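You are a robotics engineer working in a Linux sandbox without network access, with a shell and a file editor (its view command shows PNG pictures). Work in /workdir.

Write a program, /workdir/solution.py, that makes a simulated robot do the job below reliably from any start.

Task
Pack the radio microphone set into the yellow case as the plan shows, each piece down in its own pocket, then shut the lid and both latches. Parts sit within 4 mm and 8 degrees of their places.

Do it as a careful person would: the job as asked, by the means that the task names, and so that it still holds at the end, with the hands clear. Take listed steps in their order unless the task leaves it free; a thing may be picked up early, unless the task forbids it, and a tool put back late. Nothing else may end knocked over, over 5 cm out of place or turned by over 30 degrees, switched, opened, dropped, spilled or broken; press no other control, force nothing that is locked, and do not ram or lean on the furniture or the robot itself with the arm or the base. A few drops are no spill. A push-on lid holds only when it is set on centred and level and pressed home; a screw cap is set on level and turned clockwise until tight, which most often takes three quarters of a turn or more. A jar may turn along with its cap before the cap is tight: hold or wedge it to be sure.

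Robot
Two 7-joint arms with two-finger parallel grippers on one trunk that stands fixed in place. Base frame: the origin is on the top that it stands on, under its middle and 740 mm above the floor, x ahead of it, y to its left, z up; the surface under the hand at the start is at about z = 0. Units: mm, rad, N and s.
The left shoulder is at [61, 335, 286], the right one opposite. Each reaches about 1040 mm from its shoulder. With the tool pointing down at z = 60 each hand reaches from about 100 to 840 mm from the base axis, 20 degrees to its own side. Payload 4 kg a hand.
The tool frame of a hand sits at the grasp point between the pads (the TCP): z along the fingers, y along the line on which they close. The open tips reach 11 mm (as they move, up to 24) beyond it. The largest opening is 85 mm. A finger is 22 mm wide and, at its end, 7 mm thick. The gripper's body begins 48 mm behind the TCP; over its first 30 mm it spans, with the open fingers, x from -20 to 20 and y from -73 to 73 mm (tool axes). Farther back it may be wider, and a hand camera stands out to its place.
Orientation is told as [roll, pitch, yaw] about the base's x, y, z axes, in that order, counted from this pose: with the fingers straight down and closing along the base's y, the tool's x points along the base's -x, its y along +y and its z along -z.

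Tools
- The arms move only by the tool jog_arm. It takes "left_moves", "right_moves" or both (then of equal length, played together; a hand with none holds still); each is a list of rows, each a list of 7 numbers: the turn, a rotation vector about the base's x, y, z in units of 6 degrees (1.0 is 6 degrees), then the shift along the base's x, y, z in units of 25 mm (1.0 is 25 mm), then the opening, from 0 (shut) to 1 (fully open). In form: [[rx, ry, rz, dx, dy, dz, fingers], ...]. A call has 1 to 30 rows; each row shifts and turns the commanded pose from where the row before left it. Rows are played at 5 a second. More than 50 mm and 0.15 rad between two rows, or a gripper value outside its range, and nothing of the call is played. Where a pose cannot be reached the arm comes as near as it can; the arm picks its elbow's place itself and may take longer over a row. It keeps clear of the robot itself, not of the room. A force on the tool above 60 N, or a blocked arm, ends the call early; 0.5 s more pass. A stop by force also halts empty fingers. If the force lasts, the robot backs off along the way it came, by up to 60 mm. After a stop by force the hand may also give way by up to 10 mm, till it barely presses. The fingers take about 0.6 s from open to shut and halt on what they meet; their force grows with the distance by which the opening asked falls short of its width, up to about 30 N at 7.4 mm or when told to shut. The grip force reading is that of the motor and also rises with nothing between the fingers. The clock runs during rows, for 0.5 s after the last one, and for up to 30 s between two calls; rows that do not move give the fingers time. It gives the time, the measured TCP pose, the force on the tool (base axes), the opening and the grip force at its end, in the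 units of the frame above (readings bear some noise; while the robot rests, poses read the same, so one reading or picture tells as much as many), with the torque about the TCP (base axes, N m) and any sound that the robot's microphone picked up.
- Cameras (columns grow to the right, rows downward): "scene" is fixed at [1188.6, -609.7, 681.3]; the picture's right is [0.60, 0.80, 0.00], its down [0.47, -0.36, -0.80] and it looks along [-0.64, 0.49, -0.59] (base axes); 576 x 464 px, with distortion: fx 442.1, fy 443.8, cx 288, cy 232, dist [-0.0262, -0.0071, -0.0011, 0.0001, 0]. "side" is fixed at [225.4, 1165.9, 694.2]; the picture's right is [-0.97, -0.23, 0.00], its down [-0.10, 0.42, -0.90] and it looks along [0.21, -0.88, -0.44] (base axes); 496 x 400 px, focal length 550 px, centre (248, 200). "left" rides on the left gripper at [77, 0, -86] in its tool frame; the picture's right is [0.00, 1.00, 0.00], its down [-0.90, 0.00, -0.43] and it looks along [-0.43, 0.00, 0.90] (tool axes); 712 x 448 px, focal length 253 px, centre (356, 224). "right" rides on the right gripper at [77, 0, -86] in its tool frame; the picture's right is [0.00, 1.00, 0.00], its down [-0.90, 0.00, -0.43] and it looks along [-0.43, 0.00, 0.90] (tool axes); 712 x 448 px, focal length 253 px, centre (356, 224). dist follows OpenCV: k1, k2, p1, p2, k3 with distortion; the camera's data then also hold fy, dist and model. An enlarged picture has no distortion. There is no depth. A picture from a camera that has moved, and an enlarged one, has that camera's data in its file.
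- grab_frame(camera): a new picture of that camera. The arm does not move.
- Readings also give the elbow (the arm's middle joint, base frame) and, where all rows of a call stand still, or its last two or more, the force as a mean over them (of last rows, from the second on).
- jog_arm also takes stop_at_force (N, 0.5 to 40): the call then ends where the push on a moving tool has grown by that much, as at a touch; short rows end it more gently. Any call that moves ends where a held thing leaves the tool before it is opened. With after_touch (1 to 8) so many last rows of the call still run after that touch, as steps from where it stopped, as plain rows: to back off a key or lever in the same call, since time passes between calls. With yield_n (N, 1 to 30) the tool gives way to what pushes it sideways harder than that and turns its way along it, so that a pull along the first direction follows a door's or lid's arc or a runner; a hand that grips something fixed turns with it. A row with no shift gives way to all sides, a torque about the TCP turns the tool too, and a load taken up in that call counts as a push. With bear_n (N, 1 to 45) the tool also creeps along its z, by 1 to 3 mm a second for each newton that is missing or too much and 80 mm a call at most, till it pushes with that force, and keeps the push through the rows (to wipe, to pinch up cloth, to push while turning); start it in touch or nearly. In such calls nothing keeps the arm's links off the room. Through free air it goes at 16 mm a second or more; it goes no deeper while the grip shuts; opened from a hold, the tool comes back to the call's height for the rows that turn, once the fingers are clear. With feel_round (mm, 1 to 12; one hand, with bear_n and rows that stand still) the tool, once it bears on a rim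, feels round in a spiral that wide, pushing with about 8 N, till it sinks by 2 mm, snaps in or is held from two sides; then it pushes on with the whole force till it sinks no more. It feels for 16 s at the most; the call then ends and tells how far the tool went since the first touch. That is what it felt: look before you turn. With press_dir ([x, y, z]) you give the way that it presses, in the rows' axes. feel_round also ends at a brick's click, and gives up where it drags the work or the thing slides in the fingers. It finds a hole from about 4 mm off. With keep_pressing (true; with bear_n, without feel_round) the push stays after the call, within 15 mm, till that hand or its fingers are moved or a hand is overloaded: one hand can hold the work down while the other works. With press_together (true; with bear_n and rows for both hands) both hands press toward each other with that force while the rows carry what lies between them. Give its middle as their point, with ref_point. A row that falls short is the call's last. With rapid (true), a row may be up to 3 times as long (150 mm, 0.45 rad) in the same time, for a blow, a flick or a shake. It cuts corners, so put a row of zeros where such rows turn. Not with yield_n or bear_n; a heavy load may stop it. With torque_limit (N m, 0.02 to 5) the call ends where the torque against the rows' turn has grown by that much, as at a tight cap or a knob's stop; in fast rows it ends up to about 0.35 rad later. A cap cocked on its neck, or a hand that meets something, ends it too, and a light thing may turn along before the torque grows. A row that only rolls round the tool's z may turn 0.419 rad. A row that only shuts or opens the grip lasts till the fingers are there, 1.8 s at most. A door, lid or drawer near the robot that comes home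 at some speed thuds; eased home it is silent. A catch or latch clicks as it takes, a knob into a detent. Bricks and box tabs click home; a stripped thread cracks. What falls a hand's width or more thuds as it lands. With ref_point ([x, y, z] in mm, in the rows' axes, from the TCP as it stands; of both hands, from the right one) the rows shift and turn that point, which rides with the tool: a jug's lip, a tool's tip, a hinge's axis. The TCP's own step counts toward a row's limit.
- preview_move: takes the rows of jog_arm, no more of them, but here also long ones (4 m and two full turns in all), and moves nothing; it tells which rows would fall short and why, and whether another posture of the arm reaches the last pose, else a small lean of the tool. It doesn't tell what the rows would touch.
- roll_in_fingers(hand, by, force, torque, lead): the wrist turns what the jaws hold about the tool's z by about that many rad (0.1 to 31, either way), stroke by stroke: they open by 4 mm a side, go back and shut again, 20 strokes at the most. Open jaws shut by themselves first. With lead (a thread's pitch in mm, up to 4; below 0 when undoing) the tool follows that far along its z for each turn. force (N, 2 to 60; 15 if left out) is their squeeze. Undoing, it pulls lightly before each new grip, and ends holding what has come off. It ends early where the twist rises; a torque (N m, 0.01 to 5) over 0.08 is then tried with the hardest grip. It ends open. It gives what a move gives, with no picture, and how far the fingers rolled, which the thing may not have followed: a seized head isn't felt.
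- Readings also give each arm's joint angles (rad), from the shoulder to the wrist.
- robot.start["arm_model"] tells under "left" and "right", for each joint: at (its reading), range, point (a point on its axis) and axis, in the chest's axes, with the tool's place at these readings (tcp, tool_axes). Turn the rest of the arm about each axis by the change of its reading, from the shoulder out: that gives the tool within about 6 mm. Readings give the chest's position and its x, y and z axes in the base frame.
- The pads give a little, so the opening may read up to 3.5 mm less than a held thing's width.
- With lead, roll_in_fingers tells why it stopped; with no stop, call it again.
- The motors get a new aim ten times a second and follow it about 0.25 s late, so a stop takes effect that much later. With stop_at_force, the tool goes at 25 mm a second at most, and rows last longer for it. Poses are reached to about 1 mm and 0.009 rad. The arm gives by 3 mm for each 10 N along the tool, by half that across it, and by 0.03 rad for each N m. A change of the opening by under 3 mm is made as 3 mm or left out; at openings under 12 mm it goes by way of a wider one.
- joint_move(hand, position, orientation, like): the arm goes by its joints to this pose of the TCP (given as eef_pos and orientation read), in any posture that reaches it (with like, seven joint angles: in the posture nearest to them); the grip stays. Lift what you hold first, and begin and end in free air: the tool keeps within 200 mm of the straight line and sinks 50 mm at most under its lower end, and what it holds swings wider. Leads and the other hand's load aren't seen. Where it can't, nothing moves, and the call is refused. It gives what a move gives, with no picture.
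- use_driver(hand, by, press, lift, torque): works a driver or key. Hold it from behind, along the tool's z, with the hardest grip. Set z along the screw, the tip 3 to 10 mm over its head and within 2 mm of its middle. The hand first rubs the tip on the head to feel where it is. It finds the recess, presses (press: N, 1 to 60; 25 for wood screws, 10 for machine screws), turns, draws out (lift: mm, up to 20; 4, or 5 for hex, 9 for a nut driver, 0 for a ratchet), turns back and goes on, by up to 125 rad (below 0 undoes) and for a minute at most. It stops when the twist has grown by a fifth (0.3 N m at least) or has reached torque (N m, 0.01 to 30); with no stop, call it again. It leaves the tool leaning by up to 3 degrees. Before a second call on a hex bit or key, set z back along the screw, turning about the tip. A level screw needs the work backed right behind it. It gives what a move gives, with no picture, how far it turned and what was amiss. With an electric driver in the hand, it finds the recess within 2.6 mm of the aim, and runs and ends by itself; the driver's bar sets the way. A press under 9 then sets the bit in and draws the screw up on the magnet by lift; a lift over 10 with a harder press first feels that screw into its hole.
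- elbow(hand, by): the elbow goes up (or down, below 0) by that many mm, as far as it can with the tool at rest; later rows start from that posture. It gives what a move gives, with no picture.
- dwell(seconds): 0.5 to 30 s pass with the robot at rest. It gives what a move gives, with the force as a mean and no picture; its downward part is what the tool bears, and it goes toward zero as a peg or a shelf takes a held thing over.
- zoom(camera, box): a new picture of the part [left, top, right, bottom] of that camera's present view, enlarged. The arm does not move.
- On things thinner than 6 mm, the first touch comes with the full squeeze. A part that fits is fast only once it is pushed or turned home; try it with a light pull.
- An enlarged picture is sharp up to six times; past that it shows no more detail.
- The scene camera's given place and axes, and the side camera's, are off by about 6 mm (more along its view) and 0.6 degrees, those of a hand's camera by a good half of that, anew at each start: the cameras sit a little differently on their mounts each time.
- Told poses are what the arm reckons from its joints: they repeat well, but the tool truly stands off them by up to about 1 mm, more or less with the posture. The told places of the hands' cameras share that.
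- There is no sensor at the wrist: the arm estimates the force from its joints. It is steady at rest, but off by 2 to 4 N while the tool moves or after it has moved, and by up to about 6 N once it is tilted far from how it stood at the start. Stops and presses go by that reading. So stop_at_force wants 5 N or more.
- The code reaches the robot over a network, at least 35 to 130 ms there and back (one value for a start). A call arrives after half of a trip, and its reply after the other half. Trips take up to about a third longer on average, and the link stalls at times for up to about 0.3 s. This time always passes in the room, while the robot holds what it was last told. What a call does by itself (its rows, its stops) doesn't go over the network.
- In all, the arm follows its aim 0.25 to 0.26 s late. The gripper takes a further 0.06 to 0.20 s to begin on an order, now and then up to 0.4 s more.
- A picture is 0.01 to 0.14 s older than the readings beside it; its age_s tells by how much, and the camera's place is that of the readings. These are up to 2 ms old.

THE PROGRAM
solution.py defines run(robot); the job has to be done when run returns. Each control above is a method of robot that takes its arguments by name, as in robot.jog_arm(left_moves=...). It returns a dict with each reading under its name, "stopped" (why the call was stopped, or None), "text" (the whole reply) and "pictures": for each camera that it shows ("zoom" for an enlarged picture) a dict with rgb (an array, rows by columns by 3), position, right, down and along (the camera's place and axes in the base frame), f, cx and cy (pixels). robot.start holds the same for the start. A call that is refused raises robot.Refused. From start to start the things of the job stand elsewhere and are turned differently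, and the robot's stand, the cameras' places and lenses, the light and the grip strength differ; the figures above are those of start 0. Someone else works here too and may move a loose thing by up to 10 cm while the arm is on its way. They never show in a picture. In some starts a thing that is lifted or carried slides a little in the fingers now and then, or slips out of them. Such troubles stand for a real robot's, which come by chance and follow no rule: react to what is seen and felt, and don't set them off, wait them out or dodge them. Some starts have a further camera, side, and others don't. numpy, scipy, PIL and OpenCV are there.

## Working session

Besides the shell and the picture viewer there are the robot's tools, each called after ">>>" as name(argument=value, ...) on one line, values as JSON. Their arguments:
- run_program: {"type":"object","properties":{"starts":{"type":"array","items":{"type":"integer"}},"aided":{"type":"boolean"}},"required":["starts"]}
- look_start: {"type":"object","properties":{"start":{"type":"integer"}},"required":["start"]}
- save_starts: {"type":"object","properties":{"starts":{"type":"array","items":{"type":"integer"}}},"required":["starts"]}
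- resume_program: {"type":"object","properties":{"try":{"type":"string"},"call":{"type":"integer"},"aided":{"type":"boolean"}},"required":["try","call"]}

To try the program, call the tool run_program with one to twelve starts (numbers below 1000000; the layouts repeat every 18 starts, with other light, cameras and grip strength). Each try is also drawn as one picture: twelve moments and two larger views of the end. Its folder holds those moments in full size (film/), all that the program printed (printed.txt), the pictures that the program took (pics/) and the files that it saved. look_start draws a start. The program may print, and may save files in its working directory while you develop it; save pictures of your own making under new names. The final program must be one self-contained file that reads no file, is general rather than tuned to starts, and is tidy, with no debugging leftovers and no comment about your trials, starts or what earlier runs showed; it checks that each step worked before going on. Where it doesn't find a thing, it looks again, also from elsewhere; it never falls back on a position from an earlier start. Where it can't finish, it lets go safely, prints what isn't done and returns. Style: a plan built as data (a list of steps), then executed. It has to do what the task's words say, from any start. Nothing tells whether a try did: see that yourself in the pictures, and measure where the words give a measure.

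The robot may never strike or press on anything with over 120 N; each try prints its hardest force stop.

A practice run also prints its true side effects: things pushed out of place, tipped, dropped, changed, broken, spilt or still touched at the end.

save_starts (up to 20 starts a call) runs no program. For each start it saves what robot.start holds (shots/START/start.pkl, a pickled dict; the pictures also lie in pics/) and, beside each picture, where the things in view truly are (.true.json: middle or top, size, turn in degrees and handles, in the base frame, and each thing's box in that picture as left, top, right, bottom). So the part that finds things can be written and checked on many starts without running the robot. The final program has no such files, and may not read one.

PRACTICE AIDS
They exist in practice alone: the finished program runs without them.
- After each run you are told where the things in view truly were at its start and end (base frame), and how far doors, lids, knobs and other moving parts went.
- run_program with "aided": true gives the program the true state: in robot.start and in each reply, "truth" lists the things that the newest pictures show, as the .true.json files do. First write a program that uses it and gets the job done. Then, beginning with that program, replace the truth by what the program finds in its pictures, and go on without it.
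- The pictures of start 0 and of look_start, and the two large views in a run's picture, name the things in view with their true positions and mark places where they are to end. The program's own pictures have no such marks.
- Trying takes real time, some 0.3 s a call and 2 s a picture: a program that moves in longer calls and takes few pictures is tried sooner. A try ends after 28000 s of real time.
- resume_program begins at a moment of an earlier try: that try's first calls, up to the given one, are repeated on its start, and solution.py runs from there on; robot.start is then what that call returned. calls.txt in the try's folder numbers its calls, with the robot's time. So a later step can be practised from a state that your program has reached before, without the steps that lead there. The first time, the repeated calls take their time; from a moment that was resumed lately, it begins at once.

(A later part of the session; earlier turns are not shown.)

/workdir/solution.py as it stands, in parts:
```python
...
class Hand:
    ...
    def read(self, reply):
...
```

```bash
cd /workdir; sed -n 1700,2100p solution.py
```

```text
        """Finds the open case in a picture though it has been shifted and turned; False if it does not show."""
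        case = self.scene.case
        before = case.frame
        case.frame = locate([picture], case_marks(), before, reach, swing)[1]
        frames = [case.frame @ Frame.flat(0, 0, yaw) for yaw in np.radians(np.arange(-4, 4.1, 1))]
        case.frame = search([picture], open_case_edges(self.empty_pockets()), frames, 15, 3, self.blockers(hand))[0][1]
        if self.see_case(hand, picture, 6):
            return True
        case.frame = before
        return False

    def overviews(self):
        """The first picture of every camera, and new ones of the fixed cameras."""
        shots = self.robot.start["pictures"]
        fixed = [name for name in shots if name not in ("left", "right")]
        return [*(hand.first_picture for hand in self.hands), *(Picture(shots[name]) for name in fixed),
                *(Picture(self.robot.grab_frame(camera=name)["pictures"][name]) for name in fixed)]

    def find_case(self):
        """Goes over the places where the overviews seem to show the case, till it is seen from above."""
        guesses = [locate([picture], case_marks(), AHEAD, 800) for picture in self.overviews()]
        for _, frame in sorted(guesses, key=lambda guess: -guess[0]):
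            self.scene.case = Case(frame)
            points = frame([(pocket.x, pocket.y, FOAM_TOP) for pocket in POCKETS])
            hand, _ = self.visit(points, np.ones(len(points)), HIGH_UP, 450)
            if self.hunt_case(hand, hand.look(), 250, np.pi):
                return
        raise Setback("the case is not in sight")

    def find_plan(self):
        """Finds the plan's board in the overviews, or else by looking round from high up."""
        pictures, ring, unseen = self.overviews(), circle(*self.scene.case.frame.origin[:2], 130, 450), np.ones(40)
        for _ in range(8):
            found = max((match_plan(picture, AHEAD, 900) for picture in pictures), key=lambda option: option.score)
            if found.score > FAINT:
                self.scene.board = found.frame
                return
            hand, shares = self.visit(ring, unseen, HIGH_UP, 600)
            pictures, unseen = [hand.look()], unseen * (1 - 0.7 * shares)
        raise Setback("the plan is not in sight")

    def calibrate_cameras(self):
        """Finds how each hand's camera truly sits, from views of the empty case."""
        case = self.scene.case
        points = case.frame([(pocket.x, pocket.y, FOAM_TOP) for pocket in POCKETS])
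        pictures = {}
        for hand in sorted(self.hands, key=lambda hand: np.linalg.norm(hand.aim[:3] - case.frame.origin)):
            yaws = []
            for heights in ((250, 330), (150, 200), (150, 200)):
                self.visit(points, np.ones(len(points)), heights, 260, [hand],
                           suits=lambda pose: all(abs(wrap(pose[5] - yaw)) > 1.2 for yaw in yaws))
                yaws.append(hand.aim[5])
                pictures.setdefault(hand, []).append(hand.look(points.mean(0), 170))
        frame, mounts, found = calibrate(case.frame, list(pictures.values()))
        if found.support < 0.45:
            self.find_case()
            raise Setback("the views of the case do not agree")
        case.frame = frame
        for hand, mount in zip(pictures, mounts):
            hand.mount = mount

    def read_plan(self):
        """Reads from the plan which of two like pieces goes where."""
        pairs = [pocket for pocket in POCKETS if len(pocket.kinds) > 1]
        sheet = sheet_frame(self.scene.board)
        points = self.scene.board(np.concatenate([patch(pocket) for pocket in POCKETS]))
        hand, _ = self.visit(points + 6 * sheet.axes[:, 2], np.ones(len(points)), (250, SAFE_HEIGHT), 500, facing=sheet.axes[:, 2])
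        picture = hand.look(points.mean(0), 250)
        score, board, _ = match_plan(picture, self.scene.board, 200)
        if score < FAINT:
            self.find_plan()
            raise Setback("the plan is not where it seemed to be")
        self.scene.board = board
        for pocket in pairs:
            pixels = picture.project(board(patch(pocket)))
            self.wanted[pocket] = max(pocket.kinds, key=lambda kind: sample(picture.channel(kind.tint), pixels).mean())
        if len({self.wanted[pocket] for pocket in pairs}) < len(pairs):
            raise Setback("the plan cannot be read")

    def notice(self, hand, picture):
        """Takes a closer look at whatever in a picture could be a missing piece that stands on the table."""
        for tint in ("red", "blue", "green", "orange", "gold", "pale"):
            for point in hints(picture, tint):
                kinds = {kind for kind in self.missing() if kind.tint == tint or kind is TIN and tint == "pale"}
                blockers = self.blockers(hand)
                if np.linalg.norm(point - self.scene.case.frame.origin) > SEARCH_RADIUS:
                    continue
                if blockers.clearance(point[None, None], 0)[0] < 6 or blockers.hide(picture.camera.origin, point[None])[0]:
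                    continue
                guesses = [(match(picture, kind, point, 30 if kind.size[0] > 100 else 20, blockers), kind)
                           for kind in kinds if kind.text or not self.lost]
                for guess, kind in sorted(guesses, key=lambda pair: -pair[0].score):
                    if guess.score > LIKELY + 0.1 * (tint == "pale") and guess.shown > 0.75 and self.identify(hand, kind, guess.frame):
                        break

    def identify(self, hand, kind, guess):
        """Keeps a piece if an enlarged picture shows it where it is guessed to be; its print tells which way round it is."""
        picture = hand.look(guess.origin, max(kind.size) / 2 + 25)
        found = match(picture, kind, guess.origin, 12, self.blockers(hand))
        ahead, back = read_label(picture, kind, found.frame) if kind.text else (1, 0)
        if found.score < (SURE if kind.text else BEYOND_DOUBT) or found.shown < 0.75 or max(ahead, back) < LEGIBLE:
            return False
        self.scene.pieces.append(Piece(kind, found.frame @ Frame.flat(0, 0, np.pi * (back > ahead))))
        self.spots += [found.frame.origin * (1, 1, 0)] * (not self.lost)
        return True

    def notice_fallen(self, picture, inspected):
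        """Inspects the patches in a picture that could be a lost piece."""
        eye, known = picture.camera.origin, Solids(self.scene.solids())

        def resting(point):
            """Where a piece that shows in the direction of a point would lie on what is behind it."""
            ray = point + np.outer(np.arange(-130, 130, 4), unit(point - eye))
            return ray[max(np.argmax(known.hide(eye, ray)) - 7, 0)]

        for kind in set(self.missing()):
            alike = [solid for piece in self.scene.pieces if kind.tint in ("pale", piece.kind.tint) for solid in piece.solids()]
            if kind is TIN:
                alike += [solid for solid in self.scene.case.solids() if solid.name != "foam"]
            reach = FALL_REACH if kind.form == "box" else SEARCH_RADIUS
            points = [resting(point) for point in hints(picture, kind.tint, alike + board_solids(self.scene.board))
                      if any(np.linalg.norm((point - last)[:2]) < reach for last in self.lost)]
            for point in points[:3]:
                if kind in self.missing() and all(other is not kind or np.linalg.norm(point - place) > 20 for other, place in inspected):
                    inspected.append((kind, point))
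                    self.inspect(kind, point)

    def look_round(self, point, radius):
        """Enlarged pictures of a ball from up to three sides."""
        pictures = []
        for bearing in self.scene.case.frame.yaw + np.radians([-90, 0, 180, 90]):
            facing = turn(yaw=bearing) @ unit(np.array([0.7, 0, 1]))
            try:
                hand, _ = self.visit(point[None] + 15 * UP, np.ones(1), (190, 260), 260, facing=facing,
                                     suits=lambda pose: unit(self.hands[0].eye(pose).origin - point) @ facing > 0.92)
            except Setback:
                continue
            pictures.append(hand.look(point, radius))
            if len(pictures) == 3:
                break
        return pictures

    def inspect(self, kind, point):
        """Keeps a piece that lies near a point in whatever way, and gives up on those that it has pushed aside."""
        pictures = self.look_round(point, max(kind.size) / 2 + 45)
        if len(pictures) < 2:
            return
        known, movable = self.scene.solids(), {other.kind.name for other in self.loose()} - {kind.name}
        found = match_fallen(pictures, kind, point, known, movable)
        if FAINT < found.score < BEYOND_DOUBT:
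            found = max(found, match_fallen(pictures, kind, found.frame.origin, known, movable), key=lambda option: option.score)
        if found.score < (SURE + BEYOND_DOUBT) / 2:
            return
        piece = Piece(kind, oriented(pictures, kind, found.frame))
        if not piece.turns:
            piece.frame = standing(kind, piece.frame.origin, piece.frame.yaw)
        for other in self.loose():
            if piece.gap(other) < -7:
                self.lose(other)
        self.scene.pieces.append(piece)

    def count_in(self, piece):
        """Counts a loose piece as packed if it lies in its pocket."""
        local, axis = self.scene.case.frame.inverse() @ piece.frame, 0 if piece.kind.form == "mic" else 2
        for pocket in self.empty_pockets():
            place = seat(pocket)
            if self.wanted[pocket] is piece.kind and is_seated(local, place) and local.axes[:, axis] @ place.axes[:, axis] > 0.995:
                piece.pocket, piece.seat = pocket, Frame(place.origin, local.axes)

    def sweep(self, around, reach, heights, views):
        """Looks over a part of the table, from where it shows most that is not yet seen, till no piece is missing."""
        steps = np.linspace(-reach, reach, 31)
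        cells = np.array([(around[0] + x, around[1] + y, 40) for x in steps for y in steps if np.hypot(x, y) < reach])
        cells[self.scene.case.holds(cells) & bool(self.lost), 2] = CARRY_BOTTOM
        unseen, inspected = np.exp(-2 * (np.linalg.norm((cells - around)[:, :2], axis=1) / reach) ** 2), []
        for _ in range(views):
            if not self.missing():
                return
            gaps = Solids(self.scene.solids()[1:]).clearance(cells[:, None], 0, far=500)
            hand, shares = self.visit(cells, unseen * (gaps > 15) * np.exp(-(gaps / 200) ** 2) + 1e-9, heights, heights[1] + 30)
            picture = hand.look()
            self.notice(hand, picture)
            if self.lost:
                self.notice_fallen(picture, inspected)
            unseen = unseen * (1 - 0.9 * shares)

    def survey(self):
        """Looks for the missing pieces: first where they were last seen, then all over the table."""
        for last in self.lost[::-1]:
            self.sweep(last, FALL_REACH, (200, 300), 3)
        self.sweep(self.scene.case.frame.origin, SEARCH_RADIUS, (230, SAFE_HEIGHT), 8)
        missing = self.missing()
        if missing:
            # a microphone that was seen back to front would cover its neighbour, so these are looked for anew
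            self.scene.pieces = [piece for piece in self.scene.pieces if piece.pocket or piece.kind.form != "mic"]
            raise Setback("not found: " + ", ".join(kind.name for kind in missing))
        self.lost = []
        for piece in self.loose():
            self.count_in(piece)

    def track(self, hand, picture, piece):
        """Follows a loose piece in a picture; gives how far it has moved, or None if it does not show near where it was."""
        blockers = self.blockers(hand, piece)
        start = search([picture], piece_edges(piece.kind), [piece.frame], 9, 3, blockers)[0][1]
        found = settle([picture], piece.kind, start, blockers)
        moved = np.linalg.norm(found.frame.origin - piece.frame.origin)
        if found.score < (FAINT if moved < 3 else SURE):
            return None
        piece.frame = found.frame
        return moved

    def review(self, hand, wanted):
        """Looks anew at the wanted piece under a hand, and at the loose ones around it."""
        picture, changed = hand.look(), []
        for piece in self.loose():
            shown = judge(picture, piece_edges(piece.kind), piece.frame, self.blockers(hand, piece)).shown
            if piece is wanted or shown > 0.55 and np.linalg.norm(piece.frame.origin - picture.camera.origin) < 330:
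                moved = self.track(hand, picture, piece)
                if moved is None and (piece is wanted or shown > 0.8):
                    self.lose(piece)
                if piece not in self.scene.pieces or moved and moved > 8:
                    changed.append(piece.kind.name)
        if changed:
            raise Setback("not where it was: " + ", ".join(changed))


# ---------------------------------------------------------------- moving the pieces

EMPTY, SLACK = 8.0, 0.8 # fingers that stand closer than this, or squeeze less, hold nothing
HOME, SUNK = 3.5, 11.0  # a piece that stops closer than this over its seat is down, or at least past the pocket's rim
ASTRAY = 6.5            # a hand that has sunk farther than this from its aim has tipped the piece over the rim
EASY_REACH = 660.0      # from a shoulder, on the level


class Mover(Workplace):
    """Takes pieces up, and sets them down in a pocket or on the table."""

    def choose(self, pieces, targets, awkward=False, suits=lambda target: True):
        """The cheapest transfer of one of the pieces that an arm can go through, with the poses that lead to it, or None."""
        options = []
        for piece, hand in itertools.product(pieces, self.hands):
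            solids = self.scene.solids(piece) + self.other(hand).parked
            options += [(cost + hand.idle, transfer, solids) for cost, transfer in transfers(hand, solids, piece, targets, awkward)]
        extra = Counter({transfer.grasp.frame: self.dice.uniform(0, 2 * self.unrest) for _, transfer, _ in options})
        for _ in range(min(len(options), 40)):
            _, transfer, solids = options.pop(np.argmin([cost + extra[t.grasp.frame] + extra[t.target.frame] for cost, t, _ in options]))
            if not suits(transfer.target):
                extra[transfer.target.frame] += 100
                continue
            ways = rehearse(transfer, solids)
            if ways and self.cleared(transfer.hand, ways[0] + ways[1]):
                return transfer, ways[0]
            extra[transfer.grasp.frame] += 2
            extra[transfer.target.frame] += 0.5
        return None

    def places(self, piece):
        """Targets on the handiest free spots of the table, at which the piece is no farther from upright than now."""
        skin, case, room = piece.skin(), self.scene.case.frame, Solids(self.scene.solids(piece)[1:])
        as_it_is = Frame((0, 0, (skin[:, 3] - skin[:, :3] @ piece.frame.axes[2]).max()), piece.frame.axes)
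        ways = [(Frame.flat(0, 0, case.yaw + yaw) @ frame, turns) for yaw in np.radians(range(0, 360, 45))
                for frame, turns in (*rests(piece.kind), (as_it_is, piece.turns)) if turns <= piece.turns]
        outlines = np.array([frame(skin[:, :3]) for frame, _ in ways])
        spots = np.array([(a + b) / 2 for a, b in itertools.combinations_with_replacement(self.spots, 2) if np.linalg.norm(a - b) < 300])
        reaches = np.array([np.linalg.norm((spots - hand.arm.shoulder)[:, :2], axis=1) for hand in self.hands])
        merits = room.clearance(spots[:, None] + 30 * UP, 0, far=200) - 200 * (case.local(spots)[:, 1] > 100) - 200 * (reaches.min(0) < 200)
        fitting = {}
        for reach in reaches:
            chosen = []
            for index in np.argsort(1000 * (reach > EASY_REACH) - merits):
                if len(chosen) < 3 and all(np.linalg.norm(spots[index] - other) > 50 for other in chosen):
                    fitting[index] = room.clearance(outlines + spots[index], skin[:, 3]) > 10
                    chosen += [spots[index]] * int(fitting[index].any())
        return [Target(frame.shifted(spots[index]), 2.0, 20 * turns - merits[index] / 40)
                for index, fits in fitting.items() for frame, turns in itertools.compress(ways, fits)]

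    def take(self, transfer, way_in):
        """Goes over the piece, grips it and lifts it."""
        hand, piece, grasp = transfer[:3]
        hand.grip = transfer.opening
        hand.go(*way_in)
        self.review(hand, piece)
        pose = hand.near(taking(piece, grasp))
        hover = shifted(pose, HOVER * transfer.rise)
        hand.go(shifted(pose, 45 * transfer.rise))
        if hand.feel(pose) > 4:
            hand.back_off(hover)
            piece.touches += 1
            if piece.touches > 2 * bool(piece.turns):
                self.lose(piece)
            raise Setback(f"the fingers touched something at the {piece.kind.name}")
        hand.fingers(0)
        if not (EMPTY if piece.kind is WINDSHIELD else grasp.width - 4) < hand.opening < grasp.width + 2.5:
            hand.fingers(transfer.opening)
            hand.back_off(hover)
            self.lose(piece)
            raise Setback(f"the fingers missed the {piece.kind.name}")
        hand.load, hand.grasp, hand.held = piece, grasp, grasp.frame.inverse()
        hand.go(hover, stride=20)

    def watch_load(self, hand):
        """Sees how the piece lies in the fingers, and that it is still there; gives the picture."""
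        picture, piece = hand.look(), hand.load
        found = see_held(picture, piece.kind, hand.grasp)
        if found.score > LIKELY:
            hand.held = found.frame
        piece.frame = hand.tool @ hand.held
        if hand.opening < EMPTY or hand.squeeze < SLACK and found.score < SURE:
            hand.load = None
            self.lose(piece)
            raise Setback(f"the {piece.kind.name} has slipped out of the fingers")
        return picture

    def follow_case(self, hand, picture, reach=4.0):
        """Sees where the open case stands; False if the hand had to rise to find it."""
        if self.see_case(hand, picture, reach):
            return True
        self.travel(hand, np.r_[hand.aim[:2], max(hand.aim[2], 260), hand.aim[3:]])
        picture = hand.look()
        if not (self.see_case(hand, picture, 6) or self.hunt_case(hand, picture, 130, 0.8)):
            raise Setback("the case is not where it was")
        return False

    def placing(self, hand, target):
        """The pose at which a hand sets its load on a target, as it now lies in the fingers."""
        piece = hand.load
        for _, _, pose in placings(Space(hand.arm, self.solids(hand, piece)), piece.kind, hand.held.inverse(), hand.grasp.width, [target], -1):
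            return hand.near(pose)
        raise Setback(f"the {piece.kind.name} has slid too far in the fingers")

    def let_go(self, hand):
        """Opens the fingers a little and draws them up clear of the piece."""
        hand.load = None
        hand.fingers(hand.grasp.width + LET_GO)
        hand.back_off(shifted(hand.aim, HOVER * UP))

    def insert(self, hand, target, pocket):
        """Carries the piece over its pocket, lines it up by sight and lowers it till it sits."""
        case, piece = self.scene.case, hand.load
        place = case.frame.inverse() @ target.frame
        clear = (FOAM_TOP + 6 - place.origin[2] + piece.kind.size[2] / 2) * UP

        def put():
            return self.placing(hand, target._replace(frame=case.frame @ place))

        for _ in range(4):
            self.travel(hand, over(put(), piece.kind, target))
            if not self.follow_case(hand, self.watch_load(hand)):
                continue
            self.travel(hand, over(put(), piece.kind, target))
            if hand.feel(shifted(put(), clear)) > HOME:
                hand.back_off(over(put(), piece.kind, target))
                continue
            if not self.follow_case(hand, self.watch_load(hand), 2.5):
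                continue
            hand.go(shifted(put(), clear), stride=10)
            home = put()
            if hand.feel(shifted(home, -0.7 * UP)) > HOME + 0.7:
                self.watch_load(hand)
                hand.bear(10.0, feel_round=4.5)
            if hand.pose[2] - home[2] < SUNK and np.linalg.norm((hand.pose - home)[:2]) < ASTRAY:
                break
            hand.back_off(np.r_[hand.aim[:2], shifted(home, clear)[2:]])
        else:
            raise Setback(f"the {piece.kind.name} does not go into the {pocket.name}")
        certain = (hand.tool @ hand.grasp.frame.inverse()).origin[2] - place.origin[2] < HOME
        piece.pocket, piece.seat = pocket, place
        self.let_go(hand)
        picture = hand.look()
        if self.follow_case(hand, picture) and not self.sits(hand, picture, piece) or not (certain or self.pat(hand, piece)):
            self.lose(piece)
            raise Setback(f"the {piece.kind.name} does not sit in the {pocket.name}")
        self.unrest = 0

    def sits(self, hand, picture, piece):
        """Whether the picture shows a piece down in its pocket."""
        place = self.scene.case.frame @ piece.seat
        found = settle([picture], piece.kind, place, self.blockers(hand, piece), (1.5, 1.5, 3, 0.03, 0.03, 0.03))
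        return found.score > SURE and is_seated(found.frame, place)

    def pat(self, hand, piece):
        """Whether the shut fingers feel the top of the packed piece under them as low as it should be."""
        above, top = hand.aim, piece.seat.origin[2] + (MIC_RADIUS if piece.kind.form == "mic" else piece.kind.size[2] / 2)
        low = shifted(above, UP * (top - hand.tool(oblong(0, 0, tip_reach(0), 22, 14))[:, 2].min()))
        hand.fingers(0)
        short = hand.feel(low)
        hand.back_off(above)
        return short < HOME + 1

    def set_down(self, hand, target):
        """Sets the piece that a hand holds on the table; how it stands there is then seen anew."""
        piece = hand.load
        self.travel(hand, over(self.placing(hand, target), piece.kind, target))
        self.watch_load(hand)
        put = self.placing(hand, target)
        hand.go(over(put, piece.kind, target), stride=25)
        if hand.feel(shifted(put, -3 * UP)) > 22:
            hand.back_off(over(put, piece.kind, target))
            self.watch_load(hand)
            self.spots = [spot for spot in self.spots if np.linalg.norm(spot[:2] - target.frame.origin[:2]) > 30] or self.spots
            raise Setback(f"something is in the way of the {piece.kind.name}")
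```

```bash
cd /workdir; sed -n 2100,2480p solution.py
```

```text
            raise Setback(f"something is in the way of the {piece.kind.name}")
        piece.frame = target.frame
        self.let_go(hand)
        self.lose(piece)

    def put_away(self, hand):
        """Sets the piece that a hand holds on the best free spot that it can get to."""
        piece = hand.load
        self.watch_load(hand)
        space = Space(hand.arm, self.solids(hand, piece))
        options = placings(space, piece.kind, hand.held.inverse(), hand.grasp.width, self.places(piece))
        options.sort(key=lambda option: option[0] + 5 * abs(option[2][4]) + self.dice.uniform(0, 2 * self.unrest)
                     + np.linalg.norm(option[2][:3] - hand.aim[:3]) / 100)
        spheres = load_spheres(piece, hand.held, hand.grasp.width)
        for _, target, put in options[:25]:
            route = space.route(hand.joints, hand.aim, over(put, piece.kind, target), spheres, loaded=True)
            if route and hand.can([*route.poses, np.r_[put[:3], route.poses[-1][3:]]]):
                return self.set_down(hand, target)
        raise Setback(f"there is no place for the {piece.kind.name}")

    def put_down(self, hand):
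        """Lowers the piece that a hand holds onto whatever is right under it, and lets it go there."""
        piece, above = hand.load, hand.aim
        if hand.feel(np.r_[above[:2], 15, above[3:]]) < HOME:
            hand.back_off(above)
            raise Setback(f"there is nothing to set the {piece.kind.name} down on")
        piece.frame = hand.tool @ hand.held
        self.lose(piece)
        self.let_go(hand)

    def free_hands(self):
        """Has the hands set down what they hold."""
        for hand in self.hands:
            for _ in range(3):
                if hand.load:
                    attempt(f"free the {hand.side} hand", self.put_away, hand)
            if hand.load:
                self.put_down(hand)

    def recover(self):
        """Frees the hands after a setback, and takes them up and out of the way."""
        self.unrest += 1
        self.free_hands()
        for hand in self.hands:
            if hand.aim[2] < 200:
                attempt("raise a hand", self.travel, hand, np.r_[hand.aim[:2], 200, hand.aim[3:]])
        self.withdraw()


# ---------------------------------------------------------------- lid and latches

TAB_WIDTH, LATCH_WIDTH = 70.0, 36.0
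LID_TOP = RIM + LID_DEPTH
LID_RESTS = (LID_OPEN, *np.radians([76, 66, 0]))    # where the lid stays by itself
LATCH_SHUT, LATCH_RAISED, LATCH_IN_REACH = np.radians([7, 15, 26])
HOLD_DOWN, MOST_PUSH = 35.0, 47.0
HOLD_OPENING = 42.0
PUSH_LEANS = (0, 0.2, -0.2, 0.4, -0.4)


class Closer(Mover):
    """Works the lid and the latches."""

    def over_case(self, points, side, lean):
        """The poses at points of the case frame with the fingers closing along the hinge, leaning about their tips."""
        frame = self.scene.case.frame
        angles = lean, 0, frame.yaw + side * np.pi / 2
        back = tip_reach(0) * (Frame.of_tool(np.r_[0, 0, 0, angles]).axes[:, 2] + UP)
        return [np.r_[frame(point) - back, angles] for point in points]

    def approaches(self, hand, points, opening, other_arm, touched, leans=(0,)):
        """Each way for a hand through some points: the poses that lead to the first, those at them all, and the joints at the end."""
        solids = self.scene.solids() + other_arm
        room = Space(hand.arm, [solid for solid in solids if solid.name != touched])
        for lean, side in itertools.product(leans, (1, -1)):
            path = np.array(self.over_case(points, side, lean))
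            if Space(hand.arm, other_arm).gaps(path, hand_spheres(opening)).min() < 15 or room.arm_gaps(path)[0].min() < LINK_GAP:
                continue
            route = Space(hand.arm, solids).route(hand.joints, hand.aim, path[0], hand_spheres(max(opening, hand.opening)))
            if route:
                path[:, 5] = route.poses[-1][5]
                joints = room.trace(route.joints, path)
                if joints is not None and self.cleared(hand, [*route.poses, *path[1::len(path) // 6 + 1], path[-1]]):
                    yield route.poses, path, joints

    def reach(self, points, opening, touched):
        """Takes whichever hand can follow some points to the first of them; gives the hand and its poses."""
        for hand in sorted(self.hands, key=lambda hand: hand.idle):
            for way_in, path, _ in self.approaches(hand, points, opening, self.other(hand).parked, touched):
                hand.grip = opening
                hand.go(*way_in)
                return hand, path
        raise Setback(f"no hand gets to the {touched}")

    def swing_lid(self, angle):
        """Pinches the lid's tab and leads the lid round to an angle, easing it home if that is 0."""
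        case = self.scene.case
        points = [lid_frame(a)((0, -269.6, 26)) + 7 * UP for a in np.linspace(case.lid, angle, int(abs(angle - case.lid) / 0.06) + 2)]
        hand, (above, *arc, _) = self.reach([points[0] + 45 * UP, *points, points[-1] + 45 * UP], FULL_OPENING, "lid")
        touched = hand.feel(arc[0]) > 4
        if not touched:
            hand.fingers(TAB_WIDTH - 6)
        if touched or abs(hand.opening - TAB_WIDTH) > 3:
            hand.fingers(FULL_OPENING)
            hand.back_off(above)
            raise Setback("the fingers missed the lid's tab")
        through = hand.play(arc[1:] if angle else arc[1:-2])
        if through and not angle:
            hand.rest()
            through = hand.feel(arc[-1], stride=2.0) < 14
        _, y, z = case.frame.local(hand.pose[:3])
        case.lid = angle if through else np.arctan2(z - RIM - 7, 125 - y) - np.arctan2(26, 269.6)
        hand.fingers(FULL_OPENING)
        hand.back_off(shifted(hand.aim, 45 * UP))
        if not through:
            raise Setback("the lid did not go all the way")

    def see_shut_case(self):
        case = self.scene.case
        points = case.frame(oblong(0, 0, LID_TOP + 8, 330, 250))
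        hand, _ = self.visit(points, np.ones(4), (300, 380), 400)
        picture = hand.look()
        frames = [case.frame @ Frame.flat(0, 0, yaw) for yaw in np.radians(np.arange(-6, 7, 2))]
        frame = search([picture], shut_case_edges, frames, 24, 4)[0][1]
        frame, found = refine(picture, shut_case_edges, frame, (4, 4, 0, 0, 0, 0.03))
        if found.support < 0.75:
            raise Setback("the case does not look shut")
        case.frame = frame

    def shut_lid(self):
        if self.scene.case.lid > 0:
            self.swing_lid(0)
        self.see_shut_case()

    def see_latch(self, x):
        """Sees at what angle a latch stands."""
        case = self.scene.case
        points, facing = case.frame([(x, -165, 90), (x, -200, 70)]), case.frame.axes @ unit(np.array([0, -0.3, 1]))
        hand, _ = self.visit(points, np.ones(2), (200, 260), 260, facing=facing,
                             suits=lambda pose: unit(self.hands[0].eye(pose).origin - points[0]) @ facing > 0.93)
        score, angle = latch_angle(hand.look(case.frame((x, -160, 60)), 70), case.frame, x)
        if score < LIKELY:
            raise Setback("the latch is not in sight")
        case.latches[x] = np.clip(angle, 0, LATCH_OPEN)
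        if angle > LATCH_SHUT:
            case.clicked.discard(x)

    def raise_latch(self, x):
        """Pinches an open latch and turns it up to the lid's ledge."""
        case = self.scene.case
        points = [latch_frame(x, a)((0, -17, 54)) + 12 * UP for a in np.linspace(case.latches[x], LATCH_RAISED, 10)]
        hand, (above, *arc) = self.reach([np.r_[points[0][:2], 160], *points], LATCH_WIDTH + 20, "latch")
        hand.go(shifted(arc[0], 45 * UP))
        through = hand.feel(arc[0]) < 4
        if through:
            hand.fingers(LATCH_WIDTH - 6)
            through = abs(hand.opening - LATCH_WIDTH) < 3 and hand.play(arc[1:])
        hand.fingers(LATCH_WIDTH + 20)
        hand.back_off(np.r_[hand.aim[:2], above[2:]])
        if not through:
            raise Setback("the fingers missed the latch")

    def share_latch(self, x):
        """A way for one hand to bear on the lid, and one for the other to push a latch meanwhile."""
        height = LID_TOP + tip_reach(HOLD_OPENING)
        push = [(x, y, z) for y, z in ((-200, 160), (-200, 78), (-180, 78), (-165, 78))]
        for (along, back), holder in itertools.product(itertools.product((0.7 * x, 0.3 * x, -0.3 * x, -x), (40, 90, 0)), self.hands[::-1]):
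            pusher = self.other(holder)
            press = [(along, back, height + z) for z in (40, 12, -8)]
            for hold in self.approaches(holder, press, HOLD_OPENING, pusher.parked, "lid"):
                for way in self.approaches(pusher, push, 0.0, holder.arm.solids(hold[2], HOLD_OPENING), "latch", PUSH_LEANS):
                    return holder, hold, pusher, way
        raise Setback("the hands do not both get to the case")

    def push_home(self, pusher, touch):
        """Pushes a latch in small steps till it clicks; False if the force grows too much or the fingers ride up first."""
        unloaded, inward = pusher.force, self.scene.case.frame.axes[:, 1]
        pusher.play(eased(pusher.aim, touch, 8))
        for _ in range(20):
            if "click" in pusher.heard or (unloaded - pusher.force) @ inward > MOST_PUSH or pusher.pose[2] > touch[2] + 9:
                break
            pusher.play(np.linspace(pusher.aim, shifted(pusher.aim, 3 * inward), 3)[1:])
        return "click" in pusher.heard

    def press_latch(self, x):
        """One hand bears on the lid so that the case stays put; the other presses a raised latch till it clicks."""
        self.withdraw()
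        holder, (holder_in, (clear, low, deep), _), pusher, (pusher_in, (above, back, touch, _), _) = self.share_latch(x)
        holder.grip, pusher.grip = HOLD_OPENING, 0.0
        holder.go(*holder_in)
        holder.go(low, stride=15)
        pusher.go(*pusher_in)
        clicked = False
        if pusher.feel(back) < 4 and 2 < holder.feel(deep) < 14:
            holder.bear(HOLD_DOWN, keep_pressing=True)
            clicked = self.push_home(pusher, touch)
        pusher.back_off(np.r_[back[:2], pusher.pose[2], back[3:]])
        holder.back_off(clear)
        pusher.go(above, stride=25)
        self.park(pusher)
        if not clicked:
            raise Setback("the latch did not click")
        self.scene.case.clicked.add(x)

    def shut_latch(self, x):
        """Shuts a latch, unless it has clicked and is still seen to be home."""
        case = self.scene.case
        self.see_shut_case()
        self.see_latch(x)
        if case.latches[x] > LATCH_IN_REACH:
            self.raise_latch(x)
            self.see_latch(x)
        if x not in case.clicked and case.latches[x] <= LATCH_IN_REACH:
            self.press_latch(x)
            self.see_latch(x)
        if x not in case.clicked:
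            raise Setback("the latch stands open")


# ---------------------------------------------------------------- the job

class Job(Closer):
    """Decides how each pocket gets its piece."""

    def pack_directly(self, pieces, pocket, either_way=False):
        """Moves one of the pieces straight into the pocket; False if no hand can."""
        chosen = self.choose(pieces, seats(self.scene.case.frame, pocket, either_way))
        if chosen:
            self.take(*chosen)
            self.insert(chosen[0].hand, chosen[0].target, pocket)
        return bool(chosen)

    def restage(self, piece, awkward=False, lid=LID_OPEN, either_way=False):
        """Moves a piece to a free spot from which it can go on, with the lid at an angle meanwhile; False if no hand can."""
        case, solids = self.scene.case, self.scene.solids(piece)
        homes = [target for pocket in self.empty_pockets() if self.wanted[pocket] is piece.kind
                 for target in seats(case.frame, pocket, either_way)]

        def leads_on(target):
            moved = Piece(piece.kind, target.frame)
            onward = [place for place in self.places(moved) if Piece(piece.kind, place.frame).turns < moved.turns] if moved.turns else homes
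            return any(transfers(hand, solids + self.other(hand).parked, moved, onward) for hand in self.hands)

        def best():
            places = self.places(piece)
            return self.choose([piece], places, awkward, leads_on) or piece.turns > 2 and self.choose([piece], places)

        if lid != LID_OPEN:
            self.withdraw()
            case.lid = lid
            helps = best()
            case.lid = LID_OPEN
            if not helps:
                return False
            self.swing_lid(lid)
            self.withdraw()
        chosen = best()
        if chosen:
            self.take(*chosen)
            self.set_down(chosen[0].hand, chosen[0].target)
        elif lid != LID_OPEN:
            self.swing_lid(LID_OPEN)
        return bool(chosen)

    def make_room(self, piece):
        """Moves away a piece that keeps the fingers from a fallen one; False if there is none that a hand can take."""
        gaps = {other: piece.gap(other) for other in self.scene.pieces if other is not piece}
        for other in sorted((other for other in gaps if gaps[other] < 35), key=lambda other: gaps[other] + 40 * (other.kind.form == "mic")):
            pocket, other.pocket = other.pocket, None
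            if self.restage(other):
                return True
            other.pocket = pocket
        return False

    def get_ready(self):
        """Sees to it that the hands are free, the arms in a good posture, the lid wide open and all pieces known."""
        self.free_hands()
        for hand in self.hands:
            if abs(hand.joints[2]) > 0.9:
                self.park(hand)
        if self.scene.case.lid != LID_OPEN:
            self.swing_lid(LID_OPEN)
        self.survey()

    def pack(self, pocket, patient):
        """Fills a pocket; unless patient, it leaves it for later where the piece cannot go straight in."""
        case = self.scene.case
        for _ in range(10):
            self.get_ready()
            if pocket not in self.empty_pockets():
                return
            strays = [piece for piece in self.loose() if case.holds(piece.frame(piece.skin()[:, :3])).any()]
            if strays:
                if any(map(self.restage, strays)) or any(map(self.make_room, strays)):
                    continue
                raise Setback(f"no hand has room to take the fallen {strays[0].kind.name} out of the case")
            pieces = [piece for piece in self.loose() if piece.kind is self.wanted[pocket]]
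            worst = max(pieces, key=lambda piece: piece.turns)
            if worst.turns and (self.restage(worst) or patient and self.make_room(worst)):
                continue
            upright = [piece for piece in pieces if not piece.turns]
            if self.pack_directly(upright, pocket) or not patient:
                return
            if not (not worst.turns and self.restage(worst)
                    or self.pack_directly(upright, pocket, either_way=True)
                    or any(self.restage(worst, awkward, lid, either_way=True) for awkward in (False, True) for lid in LID_RESTS)):
                break
        raise Setback(f"no hand has room to move the {self.wanted[pocket].name}")

    def check_pockets(self):
        """Sees each piece in its pocket once more, and packs anew any that is out of place."""
        for pocket in self.empty_pockets():
            self.pack(pocket, True)
        if self.empty_pockets():
            raise Setback("a pocket is empty")
        unseen = self.packed()
        for _ in range(3):
            points = np.array([self.scene.case.frame(piece.seat((0, 0, piece.kind.size[2] / 2 + 3))) for piece in unseen])
            hand, _ = self.visit(points, np.ones(len(points)), (200, 300), 300)
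            picture = hand.look(points.mean(0), 170)
            if self.follow_case(hand, picture):
                unseen = [piece for piece in unseen if not self.sits(hand, picture, piece)]
            if not unseen:
                return
        for piece in unseen:
            self.lose(piece)
        raise Setback("out of place: " + ", ".join(piece.kind.name for piece in unseen))

    def undone(self):
        """What is not done of the job."""
        case = self.scene.case or Case(AHEAD)
        faults = [f"the {pocket.name} is not filled" for pocket in self.empty_pockets()]
        if case.lid > 0:
            faults.append("the lid is not shut")
        return faults + [f"the {name} latch is not shut" for name, x in LATCHES.items() if x not in case.clicked]

    def give_up(self):
        """Lets go safely of whatever the hands hold, and takes them clear."""
        attempt("free the hands", self.free_hands)
        attempt("take the hands clear", self.withdraw)


# ---------------------------------------------------------------- the plan

Step = namedtuple("Step", "name action arguments tries needed", defaults=((), 4, True))


def make_plan(job):
    return [
        Step("raise the hands", job.raise_hands),
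        Step("find the case", job.find_case),
        Step("find the plan", job.find_plan),
        Step("calibrate the hand cameras", job.calibrate_cameras),
        Step("read the plan", job.read_plan),
        Step("find the pieces", job.survey),
        *(Step(f"fill the {pocket.name} if that is easy", job.pack, (pocket, False), needed=False) for pocket in POCKETS),
        *(Step(f"fill the {pocket.name}", job.pack, (pocket, True), 6, needed=False) for pocket in POCKETS),
        Step("check the pockets", job.check_pockets, tries=6),
        Step("shut the lid", job.shut_lid),
        *(Step(f"{verb} the {name} latch", job.shut_latch, (x,), 5) for verb in ("shut", "check") for name, x in LATCHES.items()),
        Step("take the hands clear", job.withdraw),
    ]


def carry_out(job, step):
    """Tries a step till it goes through, recovering after each setback; False if it never does."""
    for _ in range(step.tries):
        if attempt(step.name, step.action, *step.arguments):
            return True
        attempt("recover", job.recover)
    return False


def run(robot):
    job = Job(robot)
    for step in make_plan(job):
        if not carry_out(job, step) and step.needed:
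            job.give_up()
            print(f"Not done: could not {step.name}", *job.undone(), sep="; ")
            return
    print("The set is packed, and the lid and both latches are shut.")
```

```bash
cd /workdir; cp solution.py out/solution_v3.py; rm -rf out/src_v3; cp -r src out/src_v3; python - <<'E'
import ast,re,collections
s=open('solution.py').read()
t=ast.parse(s)
names=set()
for n in ast.walk(t):
    if isinstance(n,(ast.FunctionDef,ast.ClassDef)): names.add(n.name)
for n in t.body:
    if isinstance(n,ast.Assign):
        for x in ast.walk(n.targets[0]):
            if isinstance(x,ast.Name): names.add(x.id)
print([n for n in names if len(re.findall(r'\b'+n+r'\b',s))<2])
print([w for w in ('open(','pickle','truth','import os','debug') if w in s])
E
cat dev/endcheck.py
```

```text
['__matmul__', '__call__']
[]
import numpy as np,sys
# order: case, receiver, adapter, tin, red pack, blue pack, cell, cell, wind, wind, red mic, blue mic ; x y z yaw
P=[[(-75.2,76,58,0)],[(46.1,76,54,0)],[(120.3,76,52,0)],[(-112.2,22,59,0)],[(-34.1,22,59,0)],*[[(108.3,22,55,0),(42.1,22,55,0)]]*2,*[[(118.2,-30.2,56,None),(-118.2,-84.2,56,None)]]*2,[(-41.1,-30.2,54,180)],[(41.1,-84.2,54,0)]]
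for line in sys.stdin:
    if not line.strip(): continue
    n,*r=line.split('|'); r=[np.array(x.split(),float) for x in r]; c=r[0]; a=np.radians(c[3]); R=np.array([[np.cos(a),np.sin(a)],[-np.sin(a),np.cos(a)]]); d=[];y=[]
    assert len(r)==12
    for v,o in zip(r[1:],P):
        q=np.r_[R@(v[:2]-c[:2]),v[2]]; p=min(o,key=lambda p:np.linalg.norm(q-p[:3])); d.append(np.linalg.norm(q-p[:3])); y.append(0 if p[3] is None else abs((v[3]-c[3]-p[3]+180)%360-180))
    print(n,'worst mm %.1f'%max(d),'worst deg',max(y))
```

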